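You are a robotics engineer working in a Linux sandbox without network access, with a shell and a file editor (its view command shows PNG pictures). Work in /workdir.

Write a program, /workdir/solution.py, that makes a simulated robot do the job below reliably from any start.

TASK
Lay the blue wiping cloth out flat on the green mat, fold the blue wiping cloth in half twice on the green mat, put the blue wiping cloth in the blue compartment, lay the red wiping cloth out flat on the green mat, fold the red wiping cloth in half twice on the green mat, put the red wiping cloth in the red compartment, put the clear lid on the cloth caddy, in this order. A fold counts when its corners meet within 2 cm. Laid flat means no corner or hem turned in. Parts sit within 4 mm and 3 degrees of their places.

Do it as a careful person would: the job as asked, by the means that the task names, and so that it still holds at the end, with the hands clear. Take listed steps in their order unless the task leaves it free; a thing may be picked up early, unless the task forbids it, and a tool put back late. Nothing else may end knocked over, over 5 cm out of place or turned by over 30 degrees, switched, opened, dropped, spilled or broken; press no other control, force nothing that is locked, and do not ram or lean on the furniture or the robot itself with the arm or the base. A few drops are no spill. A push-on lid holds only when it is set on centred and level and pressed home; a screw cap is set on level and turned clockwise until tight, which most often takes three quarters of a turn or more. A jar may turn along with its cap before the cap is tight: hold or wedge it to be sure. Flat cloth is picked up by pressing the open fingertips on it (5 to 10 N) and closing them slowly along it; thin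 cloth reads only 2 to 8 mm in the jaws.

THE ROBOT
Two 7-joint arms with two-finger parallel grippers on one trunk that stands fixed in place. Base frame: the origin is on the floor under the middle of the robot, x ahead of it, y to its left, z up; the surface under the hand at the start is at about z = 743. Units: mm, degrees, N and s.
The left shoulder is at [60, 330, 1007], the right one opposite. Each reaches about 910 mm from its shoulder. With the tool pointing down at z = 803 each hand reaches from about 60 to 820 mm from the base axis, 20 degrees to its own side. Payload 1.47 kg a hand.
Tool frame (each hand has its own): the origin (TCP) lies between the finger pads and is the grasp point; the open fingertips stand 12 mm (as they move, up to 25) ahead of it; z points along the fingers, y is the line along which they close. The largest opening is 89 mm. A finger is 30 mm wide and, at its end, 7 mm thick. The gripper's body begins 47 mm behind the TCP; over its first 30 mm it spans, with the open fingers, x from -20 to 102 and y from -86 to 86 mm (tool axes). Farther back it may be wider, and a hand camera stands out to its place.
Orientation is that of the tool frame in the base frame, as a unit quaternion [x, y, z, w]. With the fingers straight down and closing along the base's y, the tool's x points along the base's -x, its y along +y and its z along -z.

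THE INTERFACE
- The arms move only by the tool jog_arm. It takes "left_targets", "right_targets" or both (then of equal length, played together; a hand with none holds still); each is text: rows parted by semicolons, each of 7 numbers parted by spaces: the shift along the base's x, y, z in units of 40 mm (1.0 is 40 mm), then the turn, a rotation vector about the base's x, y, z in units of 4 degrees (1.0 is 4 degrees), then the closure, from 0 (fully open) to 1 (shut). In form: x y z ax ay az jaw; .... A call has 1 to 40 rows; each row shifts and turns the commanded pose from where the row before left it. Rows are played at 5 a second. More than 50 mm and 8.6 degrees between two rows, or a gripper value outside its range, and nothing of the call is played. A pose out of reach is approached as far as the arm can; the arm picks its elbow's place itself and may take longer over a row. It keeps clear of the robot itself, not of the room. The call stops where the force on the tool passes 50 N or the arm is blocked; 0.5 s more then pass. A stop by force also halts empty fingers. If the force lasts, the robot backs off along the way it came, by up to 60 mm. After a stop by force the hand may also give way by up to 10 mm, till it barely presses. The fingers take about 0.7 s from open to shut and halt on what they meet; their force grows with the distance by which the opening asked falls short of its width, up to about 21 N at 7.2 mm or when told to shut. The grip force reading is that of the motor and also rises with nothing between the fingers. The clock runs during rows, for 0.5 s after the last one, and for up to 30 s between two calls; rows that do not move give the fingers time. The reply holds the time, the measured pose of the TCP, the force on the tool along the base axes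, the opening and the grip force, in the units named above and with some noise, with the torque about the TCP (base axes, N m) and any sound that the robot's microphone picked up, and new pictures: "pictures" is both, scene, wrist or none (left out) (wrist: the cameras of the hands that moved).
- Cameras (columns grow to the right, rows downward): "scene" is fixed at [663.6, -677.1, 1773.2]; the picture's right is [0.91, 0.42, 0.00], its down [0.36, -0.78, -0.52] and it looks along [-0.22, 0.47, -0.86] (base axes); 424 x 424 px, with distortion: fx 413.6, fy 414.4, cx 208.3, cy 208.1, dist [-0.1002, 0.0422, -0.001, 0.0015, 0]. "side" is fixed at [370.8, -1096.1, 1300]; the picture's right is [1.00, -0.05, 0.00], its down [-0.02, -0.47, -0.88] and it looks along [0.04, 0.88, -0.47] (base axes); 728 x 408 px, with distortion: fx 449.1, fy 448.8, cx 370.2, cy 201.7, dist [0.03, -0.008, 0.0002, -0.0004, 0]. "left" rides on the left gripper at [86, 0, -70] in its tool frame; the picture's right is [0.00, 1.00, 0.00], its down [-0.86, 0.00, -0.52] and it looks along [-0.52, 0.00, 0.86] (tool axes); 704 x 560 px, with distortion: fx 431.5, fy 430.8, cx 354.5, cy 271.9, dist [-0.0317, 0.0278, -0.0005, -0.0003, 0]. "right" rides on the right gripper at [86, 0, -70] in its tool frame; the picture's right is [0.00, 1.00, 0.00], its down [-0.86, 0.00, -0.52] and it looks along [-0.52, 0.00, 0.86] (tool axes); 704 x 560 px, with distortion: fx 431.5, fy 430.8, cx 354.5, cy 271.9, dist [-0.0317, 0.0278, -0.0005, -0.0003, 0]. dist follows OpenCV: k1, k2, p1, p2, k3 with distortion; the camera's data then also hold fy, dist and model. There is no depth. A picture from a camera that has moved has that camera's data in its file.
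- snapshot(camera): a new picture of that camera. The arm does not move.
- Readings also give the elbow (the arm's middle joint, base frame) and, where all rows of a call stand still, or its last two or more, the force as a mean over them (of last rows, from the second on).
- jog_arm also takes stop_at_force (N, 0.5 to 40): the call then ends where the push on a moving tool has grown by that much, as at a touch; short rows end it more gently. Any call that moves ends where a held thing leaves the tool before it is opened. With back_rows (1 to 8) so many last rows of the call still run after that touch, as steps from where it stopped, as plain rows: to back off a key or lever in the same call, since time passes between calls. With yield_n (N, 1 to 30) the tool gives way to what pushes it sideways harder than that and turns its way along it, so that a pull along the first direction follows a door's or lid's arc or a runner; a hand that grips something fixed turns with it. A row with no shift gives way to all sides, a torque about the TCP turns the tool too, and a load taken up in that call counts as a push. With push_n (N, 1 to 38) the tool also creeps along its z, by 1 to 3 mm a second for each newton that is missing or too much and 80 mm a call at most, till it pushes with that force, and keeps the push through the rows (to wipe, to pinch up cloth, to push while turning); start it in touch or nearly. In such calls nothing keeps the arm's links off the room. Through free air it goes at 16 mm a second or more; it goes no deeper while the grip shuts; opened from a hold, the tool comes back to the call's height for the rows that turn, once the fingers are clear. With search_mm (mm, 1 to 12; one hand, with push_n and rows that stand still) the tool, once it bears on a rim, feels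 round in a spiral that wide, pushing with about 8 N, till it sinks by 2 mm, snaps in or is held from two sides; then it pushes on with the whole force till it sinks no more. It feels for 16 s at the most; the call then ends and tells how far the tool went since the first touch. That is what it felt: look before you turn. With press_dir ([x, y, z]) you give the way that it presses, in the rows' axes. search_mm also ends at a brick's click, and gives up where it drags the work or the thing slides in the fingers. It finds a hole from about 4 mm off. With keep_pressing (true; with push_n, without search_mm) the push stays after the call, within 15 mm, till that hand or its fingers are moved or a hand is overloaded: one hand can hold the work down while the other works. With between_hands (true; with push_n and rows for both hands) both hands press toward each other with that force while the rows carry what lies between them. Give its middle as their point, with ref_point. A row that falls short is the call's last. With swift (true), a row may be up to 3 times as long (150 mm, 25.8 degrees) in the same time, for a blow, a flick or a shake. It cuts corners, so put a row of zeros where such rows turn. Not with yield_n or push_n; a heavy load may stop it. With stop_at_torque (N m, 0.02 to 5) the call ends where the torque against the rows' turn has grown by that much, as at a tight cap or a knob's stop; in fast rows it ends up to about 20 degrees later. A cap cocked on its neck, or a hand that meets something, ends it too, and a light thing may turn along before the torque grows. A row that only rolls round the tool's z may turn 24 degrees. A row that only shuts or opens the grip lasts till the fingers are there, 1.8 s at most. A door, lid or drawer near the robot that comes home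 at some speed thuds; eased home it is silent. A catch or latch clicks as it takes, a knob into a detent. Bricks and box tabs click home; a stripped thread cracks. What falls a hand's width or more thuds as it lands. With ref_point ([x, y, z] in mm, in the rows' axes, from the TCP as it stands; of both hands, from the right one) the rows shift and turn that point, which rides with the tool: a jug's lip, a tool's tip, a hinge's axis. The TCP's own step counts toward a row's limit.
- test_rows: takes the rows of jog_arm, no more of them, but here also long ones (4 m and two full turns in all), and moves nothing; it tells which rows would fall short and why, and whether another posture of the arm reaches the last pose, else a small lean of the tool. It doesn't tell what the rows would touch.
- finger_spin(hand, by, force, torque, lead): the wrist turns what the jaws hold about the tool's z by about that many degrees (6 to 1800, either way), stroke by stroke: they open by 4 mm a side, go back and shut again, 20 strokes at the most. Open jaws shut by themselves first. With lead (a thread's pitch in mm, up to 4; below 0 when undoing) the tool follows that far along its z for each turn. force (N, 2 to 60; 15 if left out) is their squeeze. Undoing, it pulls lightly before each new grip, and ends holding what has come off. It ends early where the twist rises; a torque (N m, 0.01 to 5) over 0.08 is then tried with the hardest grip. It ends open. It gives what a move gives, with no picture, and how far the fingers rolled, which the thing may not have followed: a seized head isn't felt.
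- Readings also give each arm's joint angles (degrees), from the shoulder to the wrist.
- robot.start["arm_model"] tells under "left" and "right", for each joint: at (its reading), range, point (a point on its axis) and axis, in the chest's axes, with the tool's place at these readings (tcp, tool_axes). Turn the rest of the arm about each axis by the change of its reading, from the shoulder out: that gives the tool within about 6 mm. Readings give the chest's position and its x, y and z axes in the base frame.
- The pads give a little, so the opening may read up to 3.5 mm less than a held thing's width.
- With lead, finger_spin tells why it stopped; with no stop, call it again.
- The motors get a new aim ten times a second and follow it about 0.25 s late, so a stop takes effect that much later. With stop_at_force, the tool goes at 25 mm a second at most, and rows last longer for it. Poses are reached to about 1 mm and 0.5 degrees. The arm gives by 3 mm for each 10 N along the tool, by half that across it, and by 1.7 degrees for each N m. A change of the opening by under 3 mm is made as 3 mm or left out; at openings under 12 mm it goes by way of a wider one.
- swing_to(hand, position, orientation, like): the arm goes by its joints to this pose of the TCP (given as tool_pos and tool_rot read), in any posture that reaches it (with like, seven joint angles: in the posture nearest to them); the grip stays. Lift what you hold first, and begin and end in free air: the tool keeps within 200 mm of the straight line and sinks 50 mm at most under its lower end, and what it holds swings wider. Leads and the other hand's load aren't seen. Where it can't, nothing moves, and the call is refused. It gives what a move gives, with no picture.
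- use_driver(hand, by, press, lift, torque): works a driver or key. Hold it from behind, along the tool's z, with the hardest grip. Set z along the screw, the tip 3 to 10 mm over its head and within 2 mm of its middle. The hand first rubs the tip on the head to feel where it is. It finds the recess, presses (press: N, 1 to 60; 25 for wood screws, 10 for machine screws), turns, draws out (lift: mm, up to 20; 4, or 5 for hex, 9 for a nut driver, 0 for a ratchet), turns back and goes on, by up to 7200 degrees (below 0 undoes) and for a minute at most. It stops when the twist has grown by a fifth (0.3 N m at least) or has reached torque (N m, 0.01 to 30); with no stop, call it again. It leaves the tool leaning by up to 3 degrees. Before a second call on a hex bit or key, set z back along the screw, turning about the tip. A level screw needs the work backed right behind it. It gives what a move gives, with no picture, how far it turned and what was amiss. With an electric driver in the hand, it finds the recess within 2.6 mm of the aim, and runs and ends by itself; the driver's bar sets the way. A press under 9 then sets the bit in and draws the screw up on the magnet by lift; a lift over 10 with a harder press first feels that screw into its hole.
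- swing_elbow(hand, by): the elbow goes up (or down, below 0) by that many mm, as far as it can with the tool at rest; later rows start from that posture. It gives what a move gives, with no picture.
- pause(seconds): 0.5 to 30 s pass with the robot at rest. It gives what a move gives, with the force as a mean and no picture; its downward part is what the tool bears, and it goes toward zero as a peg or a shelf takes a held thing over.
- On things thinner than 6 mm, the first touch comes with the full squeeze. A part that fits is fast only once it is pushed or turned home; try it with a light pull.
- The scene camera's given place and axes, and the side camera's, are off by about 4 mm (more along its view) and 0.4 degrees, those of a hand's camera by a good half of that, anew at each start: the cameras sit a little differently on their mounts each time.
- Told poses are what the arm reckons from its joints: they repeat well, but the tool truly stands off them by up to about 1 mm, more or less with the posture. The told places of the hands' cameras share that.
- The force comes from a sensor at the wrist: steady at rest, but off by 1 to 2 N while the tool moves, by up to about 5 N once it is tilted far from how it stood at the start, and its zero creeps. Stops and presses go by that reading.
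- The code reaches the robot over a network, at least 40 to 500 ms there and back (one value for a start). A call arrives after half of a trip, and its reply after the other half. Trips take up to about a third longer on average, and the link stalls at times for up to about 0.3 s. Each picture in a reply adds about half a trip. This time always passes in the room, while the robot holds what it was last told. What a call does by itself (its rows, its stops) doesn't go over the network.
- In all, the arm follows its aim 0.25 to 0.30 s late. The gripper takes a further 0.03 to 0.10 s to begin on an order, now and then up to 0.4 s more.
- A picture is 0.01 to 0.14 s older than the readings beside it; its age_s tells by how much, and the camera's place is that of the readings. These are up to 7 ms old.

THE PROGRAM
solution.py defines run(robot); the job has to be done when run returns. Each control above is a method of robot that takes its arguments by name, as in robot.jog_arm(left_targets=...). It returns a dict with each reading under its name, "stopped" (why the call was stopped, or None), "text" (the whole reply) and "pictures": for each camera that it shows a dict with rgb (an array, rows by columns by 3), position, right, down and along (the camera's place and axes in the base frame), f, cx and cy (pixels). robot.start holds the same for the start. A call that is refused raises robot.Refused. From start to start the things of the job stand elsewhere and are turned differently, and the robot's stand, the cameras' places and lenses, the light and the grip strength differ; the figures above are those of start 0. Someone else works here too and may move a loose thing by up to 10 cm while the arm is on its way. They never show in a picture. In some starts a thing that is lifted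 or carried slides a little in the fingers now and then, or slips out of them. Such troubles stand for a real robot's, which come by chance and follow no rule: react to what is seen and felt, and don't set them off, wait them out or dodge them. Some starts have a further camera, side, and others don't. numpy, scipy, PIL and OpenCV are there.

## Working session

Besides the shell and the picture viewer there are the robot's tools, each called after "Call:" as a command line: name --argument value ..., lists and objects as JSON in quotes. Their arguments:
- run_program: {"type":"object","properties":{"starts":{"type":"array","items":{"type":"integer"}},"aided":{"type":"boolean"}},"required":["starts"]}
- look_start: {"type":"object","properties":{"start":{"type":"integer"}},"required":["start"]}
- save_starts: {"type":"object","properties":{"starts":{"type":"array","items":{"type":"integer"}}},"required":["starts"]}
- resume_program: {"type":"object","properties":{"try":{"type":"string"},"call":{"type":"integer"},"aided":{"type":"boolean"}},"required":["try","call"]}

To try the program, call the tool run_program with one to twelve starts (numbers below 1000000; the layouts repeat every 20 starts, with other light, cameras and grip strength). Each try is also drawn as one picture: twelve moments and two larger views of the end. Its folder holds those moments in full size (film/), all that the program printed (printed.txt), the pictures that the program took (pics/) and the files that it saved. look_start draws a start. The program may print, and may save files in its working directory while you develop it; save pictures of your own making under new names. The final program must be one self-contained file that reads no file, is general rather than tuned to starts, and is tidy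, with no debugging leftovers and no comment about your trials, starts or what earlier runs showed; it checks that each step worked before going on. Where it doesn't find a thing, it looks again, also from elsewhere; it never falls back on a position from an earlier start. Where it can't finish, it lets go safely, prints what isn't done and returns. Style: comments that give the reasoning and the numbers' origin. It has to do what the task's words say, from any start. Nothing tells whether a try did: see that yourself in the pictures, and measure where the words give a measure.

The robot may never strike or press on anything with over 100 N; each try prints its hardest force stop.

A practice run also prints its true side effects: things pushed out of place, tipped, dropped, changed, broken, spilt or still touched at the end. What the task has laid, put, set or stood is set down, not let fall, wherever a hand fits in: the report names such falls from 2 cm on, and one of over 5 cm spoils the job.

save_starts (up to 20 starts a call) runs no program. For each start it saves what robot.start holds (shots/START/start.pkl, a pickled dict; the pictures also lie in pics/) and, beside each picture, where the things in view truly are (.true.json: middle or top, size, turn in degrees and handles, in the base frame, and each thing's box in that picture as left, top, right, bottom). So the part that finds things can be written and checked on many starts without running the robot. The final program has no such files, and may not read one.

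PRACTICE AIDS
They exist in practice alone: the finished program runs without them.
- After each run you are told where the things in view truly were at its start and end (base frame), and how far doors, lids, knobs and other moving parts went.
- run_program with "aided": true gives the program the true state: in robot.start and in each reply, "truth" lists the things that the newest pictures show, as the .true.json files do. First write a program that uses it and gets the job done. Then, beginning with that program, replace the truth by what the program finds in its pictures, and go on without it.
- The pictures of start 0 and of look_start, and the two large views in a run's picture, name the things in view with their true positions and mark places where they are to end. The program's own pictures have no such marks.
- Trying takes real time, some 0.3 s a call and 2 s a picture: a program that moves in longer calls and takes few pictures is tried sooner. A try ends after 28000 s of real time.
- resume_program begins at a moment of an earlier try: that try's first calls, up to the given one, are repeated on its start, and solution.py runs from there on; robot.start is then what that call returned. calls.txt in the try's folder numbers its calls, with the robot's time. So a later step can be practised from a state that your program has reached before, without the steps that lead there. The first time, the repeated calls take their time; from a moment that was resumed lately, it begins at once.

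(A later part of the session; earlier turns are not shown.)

```bash
cd /workdir; cat src/b_vision.py
```

```text
# ---------------------------------------------------------------- vision

SIDE = 274.0        # a cloth's side, measured on one that lies flat
SEEN = SIDE + 7     # the same in an outline, which takes in some blur and shadow
CELL = SIDE / 4     # its white stripes part it into 4 by 4 squares
STRIPE = 5.4        # their width; each square has one along two of its sides


def project(shot, points):
    """Pixels of base-frame points; points that the lens model cannot place get -9."""
    d = np.asarray(points, float) - shot["position"]
    depth = d @ shot["along"]
    x, y = d @ shot["right"] / np.maximum(depth, 1), d @ shot["down"] / np.maximum(depth, 1)
    k1, k2, p1, p2, k3 = shot.get("dist", np.zeros(5))
    r = x * x + y * y
    gain = 1 + r * (k1 + r * (k2 + r * k3))
    u = shot["cx"] + shot["f"] * (x * gain + 2 * p1 * x * y + p2 * (r + 2 * x * x))
    v = shot["cy"] + shot.get("fy", shot["f"]) * (y * gain + p1 * (r + 2 * y * y) + 2 * p2 * x * y)
    return np.where(((depth < 1) | (r > 1.6))[..., None], -9.0, np.stack([u, v], -1))


def rays(shot, pixels):
    """Base-frame directions of pixels."""
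    lens = np.array([[shot["f"], 0, shot["cx"]], [0, shot.get("fy", shot["f"]), shot["cy"]], [0, 0, 1]])
    flat = cv2.undistortPoints(np.asarray(pixels, float).reshape(-1, 1, 2), lens,
                               np.asarray(shot.get("dist", np.zeros(5)), float))[:, 0]
    return shot["along"] + flat[:, :1] * shot["right"] + flat[:, 1:] * shot["down"]


def finger_mask(shot):
    """The part of a hand camera's picture that its own fingers cover."""
    mask = np.zeros(shot["rgb"].shape[:2], np.uint8)
    if "hand" in shot:
        tip, axes, opening = shot["hand"]
        end = 2 - tip_shortfall(opening)
        for side in (1, -1):
            # 30 mm wide, and thicker toward the knuckle than the 7 mm at the end.
            box = [[x, side * (opening / 2 + y), z] for x in (-17, 17)
                   for y, z in ((-2, end), (10, end), (-2, -62), (34, -62), (18, end - 25))]
            d = (tip + np.array(box) @ axes.T) - shot["position"]
            pixels = np.stack([d @ shot["right"], d @ shot["down"]], 1) / (d @ shot["along"])[:, None]
            pixels = pixels * shot["f"] + [shot["cx"], shot["cy"]]
            cv2.fillConvexPoly(mask, cv2.convexHull(pixels.astype(np.int32)), 1)
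    return mask


def colour_mask(rgb, colour):
    """Ratios of the channels, so that shade and exposure drop out."""
    r, g, b = (cv2.GaussianBlur(rgb.astype(np.float32), (0, 0), 0.7) + 2).transpose(2, 0, 1)
    if colour == "blue":
        return (b > 1.4 * r) & (b > 1.13 * g) & (b > 28)
    if colour == "red":
        # Green no higher than a little over blue keeps orange things out.
        return (r > 1.6 * g) & (r > 1.5 * b) & (g < 1.6 * b) & (r > 32)
    return (g > 1.25 * r) & (g > 1.08 * b) & (g > 20)


def disc(size):
    return cv2.getStructuringElement(cv2.MORPH_ELLIPSE, (size, size))


class TopView:
    """A picture laid onto a plane (level, or rising along y by `tilt`), a pixel a mm, indexed [x, y]."""

    def __init__(self, shot, centre, half=(330, 380), z=MAT_Z + 1.5, tilt=0.0):
        self.shot = shot
        self.origin = np.round(np.asarray(centre, float) - half)
        x, y = np.meshgrid(*(self.origin[i] + np.arange(2 * half[i]) for i in (0, 1)), indexing="ij")
        run, rise = np.multiply.outer(heading(tilt), y - centre[1])
        pixels = project(shot, np.stack([x, centre[1] + run, z + rise], -1)).astype(np.float32)
        self.rgb = cv2.remap(shot["rgb"], pixels, None, cv2.INTER_LINEAR)
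        free = 1 - finger_mask(shot)
        free[:1], free[-1:], free[:, :1], free[:, -1:] = 0, 0, 0, 0
        self.seen = cv2.remap(free, pixels, None, cv2.INTER_NEAREST)
        self.seen[:1], self.seen[-1:], self.seen[:, :1], self.seen[:, -1:] = 0, 0, 0, 0
        # Stripes and hems are near grey, the cloth between them is not.
        smooth = cv2.GaussianBlur(self.rgb.astype(np.float32), (0, 0), 0.8) + 2
        self.greyness = smooth.min(2) / smooth.max(2)
        self.stripes = cv2.morphologyEx(self.greyness, cv2.MORPH_TOPHAT, disc(13))

    def sample(self, layer, points):
        index = np.moveaxis(np.asarray(points, float) - self.origin, -1, 0)
        return map_coordinates(layer.astype(np.float32), index, order=1)

    def patches(self, mask, least=1500):
        """The connected parts of a mask with their holes filled, largest first."""
        mask = cv2.morphologyEx(mask.astype(np.uint8) & self.seen, cv2.MORPH_OPEN, disc(3))
        mask = cv2.morphologyEx(mask, cv2.MORPH_CLOSE, disc(11))  # bridges the 5 mm stripes
        found = cv2.findContours(mask, cv2.RETR_EXTERNAL, cv2.CHAIN_APPROX_NONE)[0]
        found = sorted((c for c in found if cv2.contourArea(c) >= least), key=cv2.contourArea)
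        return [Patch(self, c) for c in found[::-1]]

    def cloths(self, colour):
        body = colour_mask(self.rgb, colour)
        green = colour_mask(self.rgb, "green")
        # A pale hem shows only against the mat: it is what lies between the two colours.
        near = [cv2.dilate(m.astype(np.uint8), disc(13)) > 0 for m in (body, green)]
        table = cv2.morphologyEx((~body & ~green).astype(np.uint8), cv2.MORPH_OPEN, disc(13)) > 0
        return self.patches(body | (near[0] & near[1] & ~green & ~table))


class Patch:
    """An outline in a top view. It runs anticlockwise, so the inside is on its left."""

    def __init__(self, view, contour):
        self.view = view
        self.mask = np.zeros(view.seen.shape, np.uint8)
        cv2.drawContours(self.mask, [contour], -1, 1, -1)
        self.area = float(self.mask.sum())
        self.centre = np.argwhere(self.mask).mean(0) + view.origin
        points = contour[:, 0, ::-1].astype(float) + view.origin
        if np.sum(points[:, 0] * np.roll(points[:, 1], -1) - points[:, 1] * np.roll(points[:, 0], -1)) < 0:
            points = points[::-1]
        # Smoothed over the pixel steps, with a point each millimetre.
        points = sum(np.roll(points, k, 0) for k in range(-2, 3)) / 5
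        run = np.concatenate([[0], np.cumsum(np.linalg.norm(np.diff(points, axis=0), axis=1))])
        self.outline = np.stack([np.interp(np.arange(run[-1]), run, points[:, i]) for i in (0, 1)], 1)
        self.hidden = view.sample(cv2.erode(view.seen, disc(9)), self.outline) < 0.5
        self.whole = self.hidden.sum() < 12

    def box(self):
        """Smallest rectangle round it: centre, the axis nearest to x, size along and across that."""
        centre, size, angle = cv2.minAreaRect(self.outline.astype(np.float32))
        axis, size = np.array([np.cos(np.radians(angle)), np.sin(np.radians(angle))]), np.array(size)
        if abs(axis[0]) < abs(axis[1]):
            axis, size = across(axis), size[::-1]
        return np.array(centre), axis * np.sign(axis[0]), size

    def square(self):
        """Corners of a four-sided patch, where its sides meet: near left, far left, far right, near right."""
        centre, axis, size = self.box()
        local = (self.outline - centre) @ np.stack([axis, across(axis)], 1) / (size / 2)
        sides = []
        for k, sign in ((0, -1), (1, 1), (0, 1), (1, -1)):
            points = self.outline[(sign * local[:, k] > 0.6) & (abs(local[:, 1 - k]) < 0.8)]
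            sides.append(fit_line(points) if len(points) > 10 else
                         (centre + sign * size[k] / 2 * (axis, across(axis))[k], (across(axis), axis)[k]))
        return np.array([crossing(*sides[k], *sides[(k + 1) % 4]) for k in range(4)])

    def tips(self):
        """The same corners as they lie: a slack side draws its corner in from where the sides meet."""
        nearest = [np.linalg.norm(self.outline - end, axis=1).argmin() for end in self.square()]
        return np.array([crossing(*fit_line(self.stretch(i + 6, i + 30)), *fit_line(self.stretch(i - 6, i - 30)))
                         for i in nearest])

    def sides(self):
        """Left, far, right and near side, from tip to tip."""
        tips = self.tips()
        return np.linalg.norm(np.roll(tips, -1, 0) - tips, axis=1)

    def skew(self):
        """How far it is sheared from one side to the other; its diagonals differ by 1.41 times that."""
        tips = self.tips()
        return (length(tips[0] - tips[2]) - length(tips[1] - tips[3])) / np.sqrt(2)

    def flaws(self):
        """The most that a corner is cut off, and the deepest dent in a side."""
        ends = self.square()
        cut = max(np.linalg.norm(self.outline - end, axis=1).min() for end in ends)
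        depth = np.min([abs((self.outline - end) @ across(unit(side)))
                        for end, side in zip(ends, np.roll(ends, -1, 0) - ends)], 0)
        return float(cut), float(depth.max())

    def stripe(self, point, along):
        """The middle of the stripe that runs `along` within 20 mm of the point."""
        aside, run = np.arange(-20, 20.1, 0.5), np.arange(-14.0, 15.0, 2.0)
        points = point + aside[:, None, None] * across(along) + run[:, None] * along
        grey = np.median(self.view.sample(self.view.greyness, points), 1)
        peak = np.clip(grey - (np.median(grey) + grey.max()) / 2, 1e-9, None)
        return point + peak @ aside / peak.sum() * across(along)

    def wide_hem(self, way):
        """Of the hems toward `way` and away from it, one is a full stripe wide: the way to that one."""
        offset, whites = self.outline - self.centre, []
        between = abs(offset @ across(way)) < 0.35 * np.ptp(offset @ across(way))
        for side in (way, -way):
            edge = self.outline[between & (offset @ side > 0)]
            grey = self.view.sample(self.view.greyness, edge - np.arange(-1.0, 11.0)[:, None, None] * side)
            whites.append(np.median(np.clip(grey - grey[-1], 0, None).sum(0)))
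        return way if whites[0] > whites[1] else -way

    def halfway(self, point, along):
        """The cloth's middle line near the point: the edge of the middle stripe toward the wide hem."""
        return self.stripe(point, along) + STRIPE / 2 * self.wide_hem(across(along))

    def stretch(self, first, last):
        return self.outline[np.arange(first, last, 1 if last > first else -1) % len(self.outline)]

    def plain_round(self, point):
        """How far from the point the nearest stripe is, hems apart; 15 stray pixels do not count."""
        inner = cv2.erode(self.mask & self.view.seen, disc(15)) > 0
        marks = np.argwhere(inner & (self.view.stripes > 0.13)) + self.view.origin
        return min([CELL, *np.sort(np.linalg.norm(marks - point, axis=1))[15:16]])

    def corners(self):
        """The outline's sharp outward bends."""
        ahead, behind = (np.roll(self.outline, k, 0) - self.outline for k in (-22, 22))
        angle = np.degrees(np.arctan2(ahead[:, 0] * behind[:, 1] - ahead[:, 1] * behind[:, 0],
                                      (ahead * behind).sum(1))) % 360
        least = np.min([np.roll(angle, k) for k in range(-20, 21)], 0)
        return [Corner(self, i) for i in np.flatnonzero((angle == least) & (angle < 135))
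                if not self.hidden[i]]

    def hems(self):
        """Long straight runs of the outline from an own corner: (doubt, first end, last end)."""
        corners, found = self.corners(), []
        for corner in corners:
            for sense in (1, -1) if corner.doubt < 4 else ():
                points = self.stretch(corner.index, corner.index + sense * int(SEEN + 25))
                hidden = self.hidden[(corner.index + sense * np.arange(len(points))) % len(self.hidden)]
                run = 0
                for k in range(60, len(points), 4):
                    bow = abs((points[:k] - points[0]) @ across(unit(points[k] - points[0]))).max()
                    bend = unit(points[k] - points[k - 12]) @ unit(points[k] - points[0])
                    if bow > 16 or bend < 0.8 or hidden[k]:
                        break
                    run = k
                end, doubt = points[run], 5.0
                for other in corners:
                    if length(other.place - points[run]) < 14:
                        end, doubt = other.place, min(other.doubt, 5.0)
                missing = SEEN - length(end - corner.place)
                if -14 < missing < 75:
                    found.append((corner.doubt + doubt + abs(missing) / 7, *(corner.place, end)[::sense]))
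        return found

    def foothold(self, wish, ridge, opening, room=24):
        """The place nearest to `wish` where both open fingertips stand on the cloth."""
        shifts = np.mgrid[-room:room + 1:2, -room:room + 1:2].reshape(2, -1).T
        shifts = shifts[np.argsort(np.linalg.norm(shifts, axis=1))]
        cover = []
        for side in (1, -1):
            sole = [u * ridge + side * (opening / 2 + v) * across(ridge)
                    for u in np.linspace(-14, 14, 8) for v in (1, 4, 7)]
            cover.append(self.view.sample(self.mask, wish + shifts[:, None] + np.array(sole)).mean(1))
        cover = np.minimum(*cover)
        return wish + shifts[np.argmax(cover >= min(0.85, cover.max()))]


def fit_line(points):
    """Middle and direction (first to last) of points."""
    middle = points.mean(0)
    way = np.linalg.svd(points - middle, full_matrices=False)[2][0]
    return middle, way * np.sign(way @ (points[-1] - points[0]))


def crossing(a, way_a, b, way_b):
    return a + way_a * np.linalg.lstsq(np.stack([way_a, -way_b], 1), b - a, rcond=None)[0][0]


class Corner:
    """A bend of a cloth's outline, and how much it looks like one of the cloth's own corners."""

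    def __init__(self, patch, index):
        self.index = index
        self.place = patch.outline[index]
        (a, self.ahead), (b, self.behind) = (fit_line(patch.stretch(index + 6 * s, index + 48 * s)) for s in (1, -1))
        self.inward = unit(self.ahead + self.behind)
        meet = crossing(a, self.ahead, b, self.behind)
        if abs(self.ahead @ self.behind) < 0.77 and length(meet - self.place) < 8:
            self.place = meet
        near = patch.stretch(index - 10, index + 11)
        bend = np.degrees(np.arccos(np.clip(unit(near[0] - near[10]) @ unit(near[20] - near[10]), -1, 1)))
        # An own corner is sharp and a whole cell from any stripe; no other place is more than half a cell.
        self.doubt = (CELL - patch.plain_round(self.place)) / 11 + max(0.0, bend - 90) / 28


LID = np.array([366.0, 184.0])  # the lid and the caddy's rim, measured in top views
RIM_Z = TABLE_Z + 50            # this and the lid's heights were measured by touch
SEAT_Z = RIM_Z - 7              # the lid stands on a 7 mm lip, which goes down inside the rim
PLATE = 10.0                    # the lid's top over the foot of that lip
KNOB = 30.0                     # the middle of its knob's head over the same; it is as wide


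def fit_rim(view, centre, turns, search):
    """Centre and turn of the lid-sized rectangle with the sharpest edges near a guess."""
    light = np.log(view.rgb.astype(np.float32).mean(2) + 8)
    seen, best = cv2.erode(view.seen, disc(9)), (-1.0, centre, 0.0)
    for turn in turns:
        axes, score, middle = (heading(turn), across(heading(turn))), 1.0, np.array(centre, float)
        for k, (out, along) in enumerate((axes, axes[::-1])):
            # Both edges are searched a little farther than `search`, as the size is known to 2 mm.
            deep = np.arange(-search - 3, search + 3.5, 0.5)
            run = np.linspace(-0.4, 0.4, 40) * LID[1 - k]
            edges = []
            for side in (1, -1):
                points = centre + (side * LID[k] / 2 + deep)[:, None, None] * out + run[:, None] * along
                step = view.sample(light, points + out) - view.sample(light, points - out)
                edges.append(abs(np.median(step * view.sample(seen, points), 1)))
            pairs = np.sqrt(np.outer(*edges)) * (abs(deep[:, None] - deep) <= 3)
            i, j = np.unravel_index(pairs.argmax(), pairs.shape)
            score, middle = score * np.sqrt(pairs[i, j]), middle + (deep[i] + deep[j]) / 2 * out
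        best = max(best, (score, middle, float(turn)), key=lambda b: b[0])
    return best[1], best[2], best[0]


def knobs_in(view):
    """Places that look like the lid's knob: 30 mm wide with a dark outline (its top may shine)."""
    light = np.log(view.rgb.astype(np.float32).max(2) + 40)
    radius = np.hypot(*np.mgrid[-30:31, -30:31])
    sector = np.degrees(np.arctan2(*np.mgrid[-30:31, -30:31])) % 360 // 45

    def mean(layer, k, low, high):
        part = ((sector == k) & (radius > low) & (radius < high)).astype(np.float32)
        return cv2.filter2D(layer, -1, part / part.sum())

    # The outline has to show all the way round, which rules out edges and corners of dark things.
    darkest = cv2.erode(light, disc(5))
    contrast = np.min([mean(light, k, 21, 27) - mean(darkest, k, 12, 15) for k in range(8)], 0)
    contrast *= cv2.erode(view.seen, disc(55))
    peaks = np.argwhere((contrast == cv2.dilate(contrast, disc(41))) & (contrast > 0.42))  # a knob has 0.6 or more
    ways, reach = np.stack([heading(a) for a in range(0, 360, 10)]), np.arange(11.0, 20.0, 0.25)
    for peak in sorted(peaks, key=lambda p: -contrast[tuple(p)])[:3]:
        place = peak + view.origin
        for _ in range(2):
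            rise = np.gradient(view.sample(light, place + reach[:, None, None] * ways), axis=0)
            place = place + 2 * (reach[rise.argmax(0)] @ ways) / len(ways)
        yield place, contrast[tuple(peak)]


def caddy_in(shot, near):
    """Centre and turn of the open caddy, or None."""
    view = TopView(shot, near, (330, 260), RIM_Z)
    floors = [view.patches(colour_mask(view.rgb, colour), 12000) for colour in ("blue", "red")]
    pairs = [(a.box()[0], b.box()[0]) for a in floors[0] for b in floors[1] if 130 < length(a.centre - b.centre) < 200]
    if not pairs:
        return None
    blue, red = pairs[0]
    turn = (np.degrees(np.arctan2(*(red - blue)[::-1])) + 90) % 180 - 90
    # The floors lie deeper than the rim, so they seem nearer to the camera's foot than they are.
    eye = shot["position"]
    centre = eye[:2] + ((blue + red) / 2 - eye[:2]) * (eye[2] - MAT_Z) / (eye[2] - RIM_Z)
    centre, turn, _ = fit_rim(view, centre, turn + np.arange(-5, 5.1, 0.25), 7)
    return np.array([*centre, turn])


def lid_in(shot, near):
    """Centre, turn and tilt of the lid: on the table, on the caddy, or leaning on it; or None."""
    best = (0.02, None)  # in log light its edges step by 0.1 or more, the knob's outline by 0.6
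    # Leaning on the caddy's long wall, it is tilted by 16 degrees at least and 33 at most.
    for foot, tilt in ((TABLE_Z, 0), (SEAT_Z + 3, 0), *((TABLE_Z + 92 * heading(t)[1], t) for t in (18, 24, 30))):
        upright, back = heading(tilt)
        for knob, contrast in knobs_in(TopView(shot, near, (250, 220), foot + KNOB * upright)):
            centre = knob + [0, (KNOB - PLATE) * back]
            view = TopView(shot, centre, (220, 220), foot + PLATE * upright, tilt)
            turn = fit_rim(view, centre, np.arange(-45, 45, 1.5), 5)[1]
            turn, sharpness = fit_rim(view, centre, turn + np.arange(-1.5, 1.6, 0.25), 5)[1:]
            best = max(best, (sharpness * contrast, np.array([*centre, turn, tilt])), key=lambda b: b[0])
    return best[1]
```

```bash
cd /workdir; cat dev/log.py dev/t9.py dev/x0.py dev/x5.py dev/x6.py
```

```text
# ---- dev logging (not part of the final program)
import pickle, time, traceback, builtins
def print(*a, **k):
    with open('log.txt', 'a') as f: builtins.print(*a, **k, file=f)
LOG = dict(n=0, t0=time.time(), colour='blue', pinch=None, F=None, seenpic=0)
def _thing(arms, name):
    return next((t for t in (arms.reading.get('truth') or []) if t['name'] == name), None)
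def _cloth(arms):
    return _thing(arms, LOG['colour'] + ' wiping cloth')
def say(arms, *a):
    t = _cloth(arms)
    print('%3.0fs' % arms.reading['time_s'], *a, *([] if t is None or 'own_corners' not in t else [' '.join('%d,%d,%d' % (k[0], k[1], k[2] - 743) for k in t['own_corners']), t.get('lies_open')]))
_picture = Arms.picture
def picture(self, camera):
    shot = _picture(self, camera); LOG['n'] += 1
    pickle.dump((shot, _cloth(self), {h: self.tip(h) for h in HANDS}, LOG['colour'], self.reading.get('truth')), open('k_%02d.pkl' % LOG['n'], 'wb'))
    say(self, 'pic', LOG['n'], camera)
    return shot
Arms.picture = picture
_pinch = Handling.pinch
def pinch(self, holds, *a, **k):
    LOG['pinch'] = holds
    pickle.dump(holds, open('p_%02d.pkl' % LOG['n'], 'wb'))
    try: _pinch(self, holds, *a, **k)
    finally: print('     pinch', *['%s %s y%.0f w%.1f' % (h[0], np.round(v[0]).astype(int).tolist(), v[1], self.arms.width(h)) for h, v in holds.items()], 'F', LOG.get('F'))
Handling.pinch = pinch
_touch = Handling.touch
def touch(self, holds, *a, **k):
    r = _touch(self, holds, *a, **k); LOG['F'] = [(float(self.arms.force(h)[2]), round(float(self.arms.tip(h)[2]) - 743, 1)) for h in holds]; return r
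Handling.touch = touch

def fail():
    print(''.join(traceback.format_exc().splitlines(True)[-4:]), end='')

_init = Arms.__init__
def init(self, robot):
    class R:
        def __getattr__(_, name):
            f = getattr(robot, name)
            if name not in ('jog_arm', 'swing_elbow'): return f
            def g(**k):
                t = time.time(); r = f(**k)
                open('times.txt', 'a').write('%s %.1f sim %.1f real %.1f %s\n' % (name, r['time_s'], r['time_s'] - self.reading['time_s'], time.time() - t, r['stopped'] or ''))
                return r
            return g
    _init(self, R())
Arms.__init__ = init
print('clock', time.strftime('%H:%M:%S'))

def shape(tag, cloth):
    q = cloth.square()
    print('     %s box %s area %.3f short %s' % (tag, cloth.box()[2].round(), cloth.area / SIDE ** 2, [int(np.linalg.norm(cloth.outline - k, axis=1).min()) for k in q]))

import os, random, itertools
def own(arms):
    t = _cloth(arms)
    return None if t is None or 'own_corners' not in t else np.array(t['own_corners'], float)
def pairs(arms):
    "lower minus upper, for the best pairing"
    k = own(arms)
    if k is None: return []
    best = min((((0, 1), (2, 3)), ((0, 3), (1, 2))), key=lambda q: sum(length(k[a] - k[b]) for a, b in q))
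    best = sorted(best, key=lambda ab: -k[list(ab), 1].mean())
    return [(k[a] - k[b]) * (1 if k[a][2] < k[b][2] else -1) for a, b in best]
def spread(arms):
    k = own(arms)
    return 999 if k is None else max(length(a - b) for a, b in itertools.combinations(k, 2))
def meas(c):
    s, (cut, dent) = c.sides(), c.flaws()
    return 'sides %s cut %.0f dent %.0f skew %.0f area %.3f at %s %+.0f' % (s.round().astype(int).tolist(), cut, dent, c.skew(), c.area / SEEN ** 2, c.centre.round().astype(int).tolist(), np.degrees(np.arcsin(c.box()[1][1])))
def traced(cls, name, after=None):
    f = getattr(cls, name)
    def g(self, *a, **k):
        if after is None: say(self.arms, '>>', name)
        r = f(self, *a, **k)
        if after: after(self, name, r)
        return r
    setattr(cls, name, g)
for n in ('unfurl', 'fold_first', 'fold_second', 'carry_in', 'take_back', 'recover'): traced(Job, n)
traced(Job, 'find_cloth', lambda s, n, r: print('     seen', meas(r)))
traced(Job, 'lay_by_hem', lambda s, n, r: say(s.arms, '<< lay_by_hem'))
traced(Job, 'hem_holds', lambda s, n, r: print('     hem way', r[1]))
def _tips(s): return ' '.join('%s(%d,%d,%d)w%.1f' % (h[0], *(s.arms.tip(h) - [0, 0, 743]), s.arms.width(h)) for h in HANDS if s.arms.pose[h][6] == 0)
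_lay = Handling.lay
def lay(self, *a, **k):
    say(self.arms, '   hang', _tips(self)); _lay(self, *a, **k); say(self.arms, '   laid', _tips(self))
Handling.lay = lay
_move = Arms.move
class Late(BaseException): pass
def move(self, ways, *a, **k):
    if time.time() - LOG['t0'] > LOG.get('cap', 1e9): raise Late
    try: return _move(self, ways, *a, **k)
    except FellShort:
        print('SHORT', {h: (ints(np.atleast_2d(w)[-1]), ints(self.pose[h]), ints(self.reading[h + '_joint angles'])) for h, w in ways.items()}, [ints(self.reading[h + '_elbow']) for h in HANDS]); raise
Arms.move = move
def vary(**choices):
    V.update({k: random.choice(v) for k, v in choices.items()})
    return ' '.join('%s=%g' % (k, V[k]) for k in choices)
def ints(v): return np.round(v).astype(int).tolist()

import json
REC = {}
def rec(kind, **k):
    with open('rec.jsonl', 'a') as f: f.write(json.dumps(dict(kind=kind, **k), default=lambda o: np.round(o, 1).tolist()) + '\n')
def snap(arms, tag):
    REC[tag] = dict(k=own(arms), tips={h: [*arms.tip(h), arms.width(h)] for h in HANDS if arms.pose[h][6] == 0}, t=arms.reading['time_s'], open=(_cloth(arms) or {}).get('lies_open'))
def lay(self, hands, way, points, land=2.0, step=28.0, back=12.0):
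    arms, way = self.arms, np.asarray(way, float)
    say(arms, '   hang', _tips(self)); snap(arms, 'hang'); REC['pinch'] = LOG['pinch']; REC['F'] = LOG['F']
    end = points[-1][0]; at = {h: arms.pose[h].copy() for h in hands}
    go = lambda pts: arms.move({h: [changed(at[h], (*(u * way), 0), z=MAT_Z + z) for u, z in pts] for h in hands}, step)
    rest = [(end - back / 3, 22), (end - back * 2 / 3, max(16, land + 4)), (end - back, land + 2), (end - back, land)]
    if LOG.get('split'):
        go(points); snap(arms, 'ramp'); go(rest)
    else: go(points + rest)
    self.check_holds(hands); say(arms, '   laid', _tips(self)); snap(arms, 'laid')
Handling.lay = lay

_dp = Job.draw_packet
def draw_packet(self, ways, points):
    say(self.arms, '   hang', _tips(self)); snap(self.arms, 'hang'); REC['pinch'] = LOG['pinch']; REC['F'] = LOG['F']
    _dp(self, ways, points); say(self.arms, '   laid', _tips(self)); snap(self.arms, 'laid')
Job.draw_packet = draw_packet
def layers(arms):
    "corners by rising height, about their mean"
    k = own(arms); k = k[np.argsort(k[:, 2], kind='stable')]
    return ints(k - k.mean(0))
# batch harness: real loop, truth gates, every step recorded
LOG['arms'] = None
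_fc = Job.find_cloth
def find_cloth(self, *a, **k):
    c = _fc(self, *a, **k); LOG['seenpic'] = LOG['n']
    if LOG.get('pending'):
        kind, d = LOG.pop('pending'); rec(kind, pic=LOG['n'], **d)
        if kind in ('f2', 'neat'): print('R', kind, d['v'], '%.0f' % spread(self.arms), layers(self.arms) if own(self.arms) is not None else '')
        if kind == 'f1': print('R', kind, d['v'], [ints(q) for q in pairs(self.arms)])
        if kind == 'hem': print('R', kind, d['v'], 'way', d['way'], d['before']['open'], '->', d['after']['open'], 'flat' if self.is_flat(c) else '')
    return c
Job.find_cloth = find_cloth
def stepped(name, kind, **choices):
    f = getattr(Job, name)
    def g(self, *a):
        v = vary(**choices); REC.clear(); snap(self.arms, 'before'); n = LOG['seenpic']
        r = f(self, *a); snap(self.arms, 'after')
        LOG['pending'] = kind, dict(V=dict(V), v=v, pic0=n, way=a[1] if kind == 'hem' else 0, **REC)
        return r
    setattr(Job, name, g)
stepped('lay_by_hem', 'hem', back=[0, 6, 12], hstep=[30, 44])
stepped('fold_first', 'f1', lean1=[35])
stepped('fold_second', 'f2', tail=[30, 60], lean=[15, 30])
stepped('neaten', 'neat', rtail=[30, 60], deep=[30, 35])
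stepped('unfurl', 'unfurl', slack=[11], skew=[9])
traced(Job, 'neaten')
_strip, _packet = Job.is_strip, Job.is_packet
Job.is_strip = lambda s, c: _strip(s, c) and max(map(length, pairs(s.arms)), default=0) < 22
Job.is_packet = lambda s, c: _packet(s, c) and spread(s.arms) < 45
def is_stowed(self, colour, centre, axis, before):
    n = LOG['n']; self.look("right", centre, 330.0); snap(self.arms, 'after')
    rec('stow', V=V, pic0=n, pic=LOG['n'], centre=centre, axis=axis, **REC)
    print('R stow', '%.0f' % spread(self.arms), layers(self.arms), ints(own(self.arms).mean(0)[:2] - centre), ints(np.array(_cloth(self.arms)['centre'][:2]) - centre))
    return colour == 'blue' and spread(self.arms) < 26
Job.is_stowed = is_stowed
def run(robot):
    job = Job(robot); arms = LOG['arms'] = job.arms; random.seed(os.urandom(8)); print(os.getcwd())
    LOG['cap'] = 3100; V.update(slack=11, skew=9)
    try:
        job.find_mat(); print('mat', job.mat.round(1), _thing(arms, 'green mat')['top'], arms.camera_error)
        for c in ('blue', 'red'):
            LOG['colour'] = c; job.put_away(c)
    except Late: print('LATE')
    except Exception: fail()
    print('real %.0f' % (time.time() - LOG['t0']))

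# ---- resume harness
def begin(robot, colour='blue', error=None):
    job = Job(robot); arms = LOG['arms'] = job.arms; LOG['colour'] = colour
    job.mat = np.array(_thing(arms, 'green mat')['top'][:2]); job.mat_size = np.array([380., 350])
    job.middle = job.mat + [-12.0, np.clip(-0.1 * job.mat[1], -8, 8)]; job.caddy = job.mat + [0, -300]
    job.places[colour] = job.mat
    if error: arms.camera_error = {h: np.array(e) for h, e in zip(('right', 'left'), error)}
    return job, arms, job.hands
E17 = ([1.52, 0.96], [-0.27, -1.9]); E0 = ([3.22, -2.26], [-2.34, 1.75])
CROPS = []
def peek(arms, tag, hands=HANDS):
    "own camera's view of the jaws"
    say(arms, tag, _tips(arms_of(arms)))
    for h in hands:
        s = _picture(arms, h); u, v = project(s, arms.tip(h)).astype(int)
        im = s['rgb'][max(v - 130, 0):v + 170, u - 170:u + 170, ::-1].copy(); im = cv2.resize(im, (340, 300))
        cv2.putText(im, '%s %s' % (tag, h[0]), (4, 14), 0, 0.5, (0, 255, 255), 1); CROPS.append(im)
    tile()
def top(job, tag, hand='right', xy=None, height=330.0):
    v = job.look(hand, job.mat if xy is None else xy, height); t = _cloth(job.arms)
    c = np.array(t['centre'][:2]); w = TopView(v.shot, c, (150, 170)); im = w.rgb[:, :, ::-1].copy()
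    for k in t['own_corners']: cv2.circle(im, (int(k[1] - w.origin[1]), int(k[0] - w.origin[0])), 3, (0, 255, 255), 1)
    cv2.putText(im, tag, (4, 14), 0, 0.5, (0, 255, 255), 1); CROPS.append(im); tile()
    say(job.arms, tag, 'SPREAD %.0f' % spread(job.arms), [ints(q) for q in pairs(job.arms)])
    return job.cloth_in(v, LOG['colour'])
def tile(cols=4):
    ims = CROPS + [np.zeros_like(CROPS[0])] * (-len(CROPS) % cols)
    cv2.imwrite('crops.png', np.vstack([np.hstack(ims[i:i + cols]) for i in range(0, len(ims), cols)]))
class arms_of:
    def __init__(s, arms): s.arms = arms
def far_peek(arms, tag, h, at):
    say(arms, tag, _tips(arms_of(arms)))
    s = _picture(arms, h); u, v = project(s, np.array(at, float)).astype(int); u = np.clip(u, 200, 504); v = np.clip(v, 176, 384)
    im = cv2.resize(s['rgb'][v - 176:v + 176, u - 200:u + 200, ::-1].copy(), (340, 300))
    cv2.putText(im, '%s %s' % (tag, h[0]), (4, 14), 0, 0.5, (0, 255, 255), 1); CROPS.append(im); tile()
def variant():
    lines = open('/workdir/dev/queue.txt').read().strip().split('\n')
    if 'dry' not in os.getcwd(): open('/workdir/dev/queue.txt', 'w').write('\n'.join(lines[1:]))
    print('VARIANT', lines[0]); V.update(eval('dict(%s)' % lines[0]))
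def run(robot):
    job, arms, hands = begin(robot, error=E17); variant()
    try:
        cloth = job.find_cloth('blue'); k0 = own(arms)
        job.fold_second(cloth)
        c = top(job, 'end', xy=job.mat + [-35, 10]); print(meas(c))
        if V.get('stow'):
            centre, axis, view = job.find_compartment('blue')
            job.carry_in(c, centre, axis); top(job, 'stowed', xy=centre)
    except Exception: fail()
def relay(self, packet, high, lean=0.0, drag=60.0):
    arms, hands, ends = self.arms, self.hands, packet.square()
    back, line = (ends[2] + ends[3]) / 2, unit(ends[2] - ends[3])
    hands.scoop("right", back, across(line), yaw_along("right", line))
    say(arms, '   scooped', _tips(self))
    tail = length((ends[0] + ends[1]) / 2 - back) - V["deep"]
    yaw = yaw_along("right", (1, 0)); x = arms.pose["right"][0]
    roll = roll_for(yaw, (0, -1), lean); land = 9.0 + lean / 10
    if high:
        points = ramp(tail + 8, 12, 3.0)
        points += [(points[-1][0] + 0.7 * drag, 20.0), (points[-1][0] + drag, land)]
        y = self.mat[1] - 45 + points[-1][0]
        start = changed(pose((x, y), MAT_Z + points[0][1] + CLEAR, yaw), roll=roll)
        arms.move({"right": [changed(arms.pose["right"], z=start[2]), start]}, 32.0, hold=3)
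        say(arms, '   hang', _tips(self))
        arms.move({"right": [changed(start, (0, -u, 0), z=MAT_Z + z) for u, z in points]}, 24.0)
    else:
        p = arms.pose["right"]
        arms.move({"right": [changed(p, (0, -drag / 2, 0), z=MAT_Z + 25, roll=roll), changed(p, (0, -drag, 0), z=MAT_Z + land, roll=roll)]}, 16.0)
    say(arms, '   laid', _tips(self))
    hands.slip_off(["right"], (0, -1))
    return arms.pose["right"][:2] + [0, 85]
Job.aside = lambda self, hand: pose((self.mat[0] - 100, self.mat[1] + 420 * OUTWARD[hand]), 900, self.arms.pose[hand][3], 40.0)
def run(robot):
    job, arms, hands = begin(robot, error=E17); variant()
    try:
        cloth = job.find_cloth('blue')
        at = job.fold_second(cloth)
        c = top(job, 'end', xy=at)
        for step in V['steps']:
            at = relay(job, c, *step); c = top(job, str(step), xy=at)
        if V.get('stow'):
            centre, axis, view = job.find_compartment('blue')
            job.carry_in(c, centre, axis); top(job, 'stowed', xy=centre)
    except Exception: fail()
```

```bash
cd /workdir; ls runs | grep 053; cat dev/unf.py; cat dev/rr.py; for d in runs/053_*; do echo "== $d"; grep -E "^R |>> |Trouble|FellShort|SHORT" $d/log.txt | sed -E 's/ [0-9-]+,[0-9-]+,[0-9-]+//g' | awk '{printf "%s | ", substr($0,1,38)} END {print ""}' | sed -E 's/back=[0-9]+ hstep=[0-9]+ //g; s/  +/ /g' | cut -c1-900; done
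```

```text
053_start1
053_start11
053_start12
053_start16
053_start18
053_start19
053_start22
053_start25
053_start30
053_start33
053_start7
053_start9
import sys,re,glob,numpy as np
for f in sorted(glob.glob('/workdir/runs/%s_*/log.txt'%sys.argv[1])):
    L=open(f).read().splitlines(); out=None; last=0
    for l in L:
        m=re.search(r'pic (\d+)',l)
        if m: last=int(m.group(1))
        if '>> unfurl' in l: out=[f.split('/')[-2][4:], l.split()[0], 'k%d'%last, l.split()[-1]]; continue
        if out is None: continue
        if 'pinch' in l:
            out.append('| k%d '%last+re.search(r'pinch (\w)',l).group(1)+' w'+re.search(r' w([\d.]+)',l).group(1)+' F'+re.search(r'F \[\(([\d.]+)',l).group(1))
        if ' hang l' in l and len(re.findall(r'[lr]\(',l))==1:
            z=float(re.search(r'l\(-?\d+,-?\d+,(\d+)',l).group(1)); out.append('z%d'%z)
        if l.startswith('span'): out.append(l)
        if 'Trouble:' in l: out.append('TROUBLE '+l.split(':')[1][:30]); print(*out); out=None; continue
        if 'seen' in l: out.append('=> '+re.search(r'area ([\d.]+)',l).group(1)); print(*out); out=None
import json, glob, sys
def recs(run, kinds=None):
    out = []
    for d in sorted(glob.glob('/workdir/runs/%s_*' % run)):
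        try: R = [json.loads(l) for l in open(d + '/rec.jsonl')]
        except FileNotFoundError: continue
        for r in R:
            r['d'] = d; r['s'] = d.split('_start')[1]
            if not kinds or r['kind'] in kinds: out.append(r)
    return out
def pic(r, key='pic'): return '%s/k_%02d.pkl' % (r['d'], r[key])
if __name__ == '__main__':
    for r in recs(sys.argv[1], sys.argv[2].split(',')):
        print(*[pic(r, k) for k in sys.argv[3].split(',')])
== runs/053_start1
 14s >> unfurl 0.27 | R hem way 1 0.88 -> 0 | R hem way 1 0.95 -> 0. | R hem way 1 0.96 -> 0. | R hem way -1 0.93 -> 0 | R hem way 1 0.96 -> 0. | 215s >> fold_first 0.95 | R f1 lean1=35 [[2, 6, -2], [8, 4, -1]] | R hem way -1 0.5 -> 0. | R hem way 1 0.97 -> 0 | R hem way -1 0.97 -> | R hem way -1 0.97 -> 0 | R hem way -1 0.98 -> | R hem way -1 0.99 -> 0 | R hem way -1 0.98 -> 0 | 423s >> fold_first 0.98 | R f1 lean1=35 [[10, 6, -2], [10, 5, -1 | R hem way -1 0.51 -> | R hem way 1 0.48 -> 0 | 500s >> unfurl 0.47 | R hem way 1 0.86 -> 0. | 605s >> fold_first 0.96 | R f1 lean1=35 [[1, 6, -2], [2, -1, -3] | 627s >> fold_second 0.49 | R f2 tail=30 lean=30 54 [[20, 25, -5], | 664s >> unfurl 0.27 | 696s >> unfurl 0.34 | R hem way -1 0.81 -> | SHORT {'left': ([376, -85, 759, 185, 0 | R hem way -1 0.91 -> 0 | R hem way -1 0.96 -> 0 | 
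== runs/053_start11
 16s >> unfurl 0.3 | 110s >> unfurl 0.32 | 142s >> unfurl 0.31 | 177s >> unfurl 0.29 | raise Trouble(reply["stopped"]) | <run_path>.Trouble: stopped in row 20 | 311s >> recover 0.42 | 323s >> unfurl 0.44 | raise Trouble("the hands hold the | <run_path>.Trouble: the hands hold the | 448s >> recover 0.26 | 456s >> unfurl 0.33 | 546s >> unfurl 0.61 | 665s >> unfurl 0.47 | 
== runs/053_start12
 18s >> unfurl 0.3 | 48s >> unfurl 0.41 | R hem way -1 0.71 -> 0 | R hem way -1 0.91 -> | R hem way -1 0.94 -> 0 | R hem way -1 0.95 -> 0 | R hem way -1 0.94 -> | R hem way 1 0.96 -> 0. | 284s >> fold_first 0.96 | R f1 lean1=35 [[-5, -6, 0], [0, -11, - | 309s >> fold_second 0.5 | R f2 tail=30 lean=15 78 [[-4, -35, -1] | 346s >> unfurl 0.27 | R hem way -1 0.49 -> | R hem way -1 0.47 -> 0 | 481s >> unfurl 0.5 | 558s >> unfurl 0.4 | 590s >> unfurl 0.36 | 664s >> unfurl 0.24 | 
== runs/053_start16
 17s >> unfurl 0.29 | R hem way 1 0.85 -> 0. | 121s >> fold_first 0.98 | R f1 lean1=35 [[-3, 0, -3], [-2, 0, -2 | 146s >> fold_second 0.51 | R f2 tail=30 lean=15 29 [[15, -11, 0], | 179s >> neaten 0.26 | R neat rtail=60 deep=35 126 [[48, 42, | 200s >> unfurl 0.34 | raise Trouble("the %s hand holds n | <run_path>.Trouble: the left hand hold | 245s >> recover 0.43 | R hem way 1 0.46 -> 0. | R hem way -1 0.57 -> | 306s >> unfurl 0.57 | raise Trouble("the hands hold the | <run_path>.Trouble: the hands hold the | 378s >> recover 0.25 | 386s >> unfurl 0.26 | 417s >> unfurl 0.28 | 530s >> unfurl 0.22 | 562s >> unfurl 0.23 | 687s >> unfurl 0.5 | 
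== runs/053_start18
 15s >> unfurl 0.28 | R hem way 1 0.7 -> 0.9 | R hem way -1 0.96 -> 0 | 143s >> fold_first 0.98 | R f1 lean1=35 [[0, 7, -2], [2, -2, -3] | 166s >> fold_second 0.5 | R f2 tail=60 lean=15 19 [[5, -9, -2], | 196s >> neaten 0.26 | R neat rtail=60 deep=35 36 [[-18, -12, | 218s >> carry_in 0.28 | R stow 42 [[-18, -7, -5], [-6, 4, -4], | 239s >> take_back 0.26 | R hem way 1 0.56 -> 0 | R hem way 1 0.54 -> 0. | 314s >> unfurl 0.64 | 395s >> unfurl 0.37 | 512s >> unfurl 0.3 | 614s >> unfurl 0.31 | 
== runs/053_start19
 16s >> unfurl 0.27 | R hem way 1 0.84 -> 0. | 118s >> fold_first 0.96 | R f1 lean1=35 [[7, 12, -11], [-2, 7, 0 | 141s >> fold_second 0.51 | R f2 tail=30 lean=30 83 [[11, -3, -5], | 174s >> unfurl 0.29 | raise Trouble("the %s hand holds n | <run_path>.Trouble: the left hand hold | 187s >> recover 0.3 | 196s >> unfurl 0.3 | raise Trouble("the %s hand holds n | <run_path>.Trouble: the left hand hold | 209s >> recover 0.3 | 219s >> unfurl 0.3 | raise Trouble("the %s hand holds n | <run_path>.Trouble: the left hand hold | 230s >> recover 0.3 | 239s >> unfurl 0.3 | SHORT {'left': ([387, -61, 845, 246, 0 | raise FellShort("an arm fell short | <run_path>.FellShort: an arm fell shor | 305s >> recover 0.52 | 318s >> unfurl 0.37 | R hem way 1 0.91 -> 0. | R hem way 1 0.96 -> 0. | R hem way -1 0.95 -> 0 | R hem way 1 0.97 -> 0. | 533s >> fold_first 0.98 | R f1 lean1=35 [[7, 0, -4], [-10, -12, | 555
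== runs/053_start22
 14s >> unfurl 0.3 | 43s >> unfurl 0.38 | R hem way 1 0.38 -> 0. | 151s >> unfurl 0.4 | 182s >> unfurl 0.25 | 216s >> unfurl 0.31 | 302s >> unfurl 0.31 | raise Trouble(reply["stopped"]) | <run_path>.Trouble: stopped in row 20 | 404s >> recover 0.51 | 412s >> unfurl 0.5 | raise Trouble(reply["stopped"]) | <run_path>.Trouble: stopped in row 20 | 525s >> recover 0.43 | 533s >> unfurl 0.43 | 652s >> unfurl 0.6 | 
== runs/053_start25
 16s >> unfurl 0.27 | R hem way 1 0.79 -> 0. | 113s >> fold_first 0.97 | R f1 lean1=35 [[4, -2, -1], [1, -2, -1 | 138s >> fold_second 0.51 | R f2 tail=30 lean=30 22 [[6, -12, -1], | 171s >> neaten 0.27 | R neat rtail=60 deep=30 46 [[-22, -18, | 192s >> unfurl 0.28 | 311s >> unfurl 0.43 | 342s >> unfurl 0.3 | 366s >> unfurl 0.2 | 398s >> unfurl 0.23 | R hem way -1 0.78 -> 0 | R hem way -1 0.92 -> 0 | 514s >> fold_first 0.94 | R f1 lean1=35 [[9, -11, 0], [15, -6, - | 537s >> fold_second 0.49 | raise Trouble("the %s hand holds n | <run_path>.Trouble: the left hand hold | 556s >> recover 0.43 | 567s >> fold_second 0.46 | raise Trouble("the %s hand holds n | <run_path>.Trouble: the left hand hold | 586s >> recover 0.45 | R hem way -1 0.46 -> 0 | R hem way -1 0.43 -> 0 | 650s >> unfurl 0.38 | 682s >> unfurl 0.36 | 
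== runs/053_start30
 15s >> unfurl 0.3 | R hem way 1 0.84 -> 0. | 119s >> fold_first 0.99 | R f1 lean1=35 [[3, -1, -4], [-9, -18, | R hem way -1 0.51 -> | R hem way -1 0.51 -> | 197s >> unfurl 0.53 | 228s >> unfurl 0.31 | raise Trouble("the %s hand holds n | <run_path>.Trouble: the left hand hold | 242s >> recover 0.32 | R hem way 1 0.32 -> 0. | R hem way 1 0.46 -> 0 | 309s >> unfurl 0.44 | 343s >> unfurl 0.29 | R hem way -1 0.93 -> 0 | R hem way -1 0.93 -> | 475s >> fold_first 0.99 | R f1 lean1=35 [[-3, -4, -9], [15, 15, | R hem way -1 0.51 -> 0 | R hem way -1 0.98 -> | R hem way -1 0.97 -> 0 | R hem way -1 0.98 -> | R hem way -1 0.98 -> | R hem way -1 0.99 -> | R hem way -1 0.98 -> | R hem way -1 0.97 -> 0 | R hem way -1 0.99 -> 0 | R hem way -1 0.98 -> | R hem way -1 0.98 -> | R hem way -1 0.96 -> 0 | R hem way -1 0.96 -> 0 | R hem way -1 0.98 -> | 
== runs/053_start33
 16s >> unfurl 0.27 | 46s >> unfurl 0.29 | raise Trouble("the %s hand holds n | <run_path>.Trouble: the left hand hold | 57s >> recover 0.3 | 67s >> unfurl 0.3 | raise Trouble("the %s hand holds n | <run_path>.Trouble: the left hand hold | 74s >> recover 0.3 | R hem way 1 0.3 -> 0.4 | 112s >> unfurl 0.4 | 182s >> unfurl 0.37 | 287s >> unfurl 0.45 | R hem way 1 0.41 -> 0 | 426s >> unfurl 0.45 | R hem way -1 0.33 -> 0 | 585s >> unfurl 0.38 | 669s >> unfurl 0.38 | 
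== runs/053_start7
 14s >> unfurl 0.29 | R hem way 1 0.85 -> 0 | R hem way -1 0.91 -> | R hem way 1 0.93 -> 0. | 167s >> fold_first 0.98 | R f1 lean1=35 [[-3, 1, -6], [-8, -9, - | 190s >> fold_second 0.5 | raise Trouble("the %s hand holds n | <run_path>.Trouble: the right hand hol | 213s >> recover 0.45 | 225s >> fold_second 0.43 | R f2 tail=30 lean=30 54 [[21, -28, 0], | 270s >> unfurl 0.27 | 327s >> unfurl 0.33 | 354s >> unfurl 0.39 | 381s >> unfurl 0.35 | 407s >> unfurl 0.26 | 438s >> unfurl 0.27 | 472s >> unfurl 0.3 | 505s >> unfurl 0.35 | 536s >> unfurl 0.42 | 660s >> unfurl 0.27 | R hem way -1 0.33 -> | 724s >> unfurl 0.4 | 
== runs/053_start9
 17s >> unfurl 0.27 | 108s >> unfurl 0.77 | R hem way -1 0.87 -> 0 | 226s >> fold_first 0.97 | R f1 lean1=35 [[-3, -4, -6], [-3, -15, | 254s >> fold_second 0.5 | raise Trouble("the %s hand holds n | <run_path>.Trouble: the left hand hold | 278s >> recover 0.46 | R hem way -1 0.48 -> 0 | R hem way 1 0.47 -> 0. | 351s >> unfurl 0.47 | R hem way 1 0.4 -> 0.3 | R hem way 1 0.39 -> 0. | 450s >> unfurl 0.4 | 489s >> unfurl 0.32 | 527s >> unfurl 0.41 | 563s >> unfurl 0.34 | 599s >> unfurl 0.33 | 636s >> unfurl 0.35 | R hem way 1 0.74 -> 0. | R hem way -1 0.94 -> 0 | R hem way -1 0.94 -> 0 | 
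```

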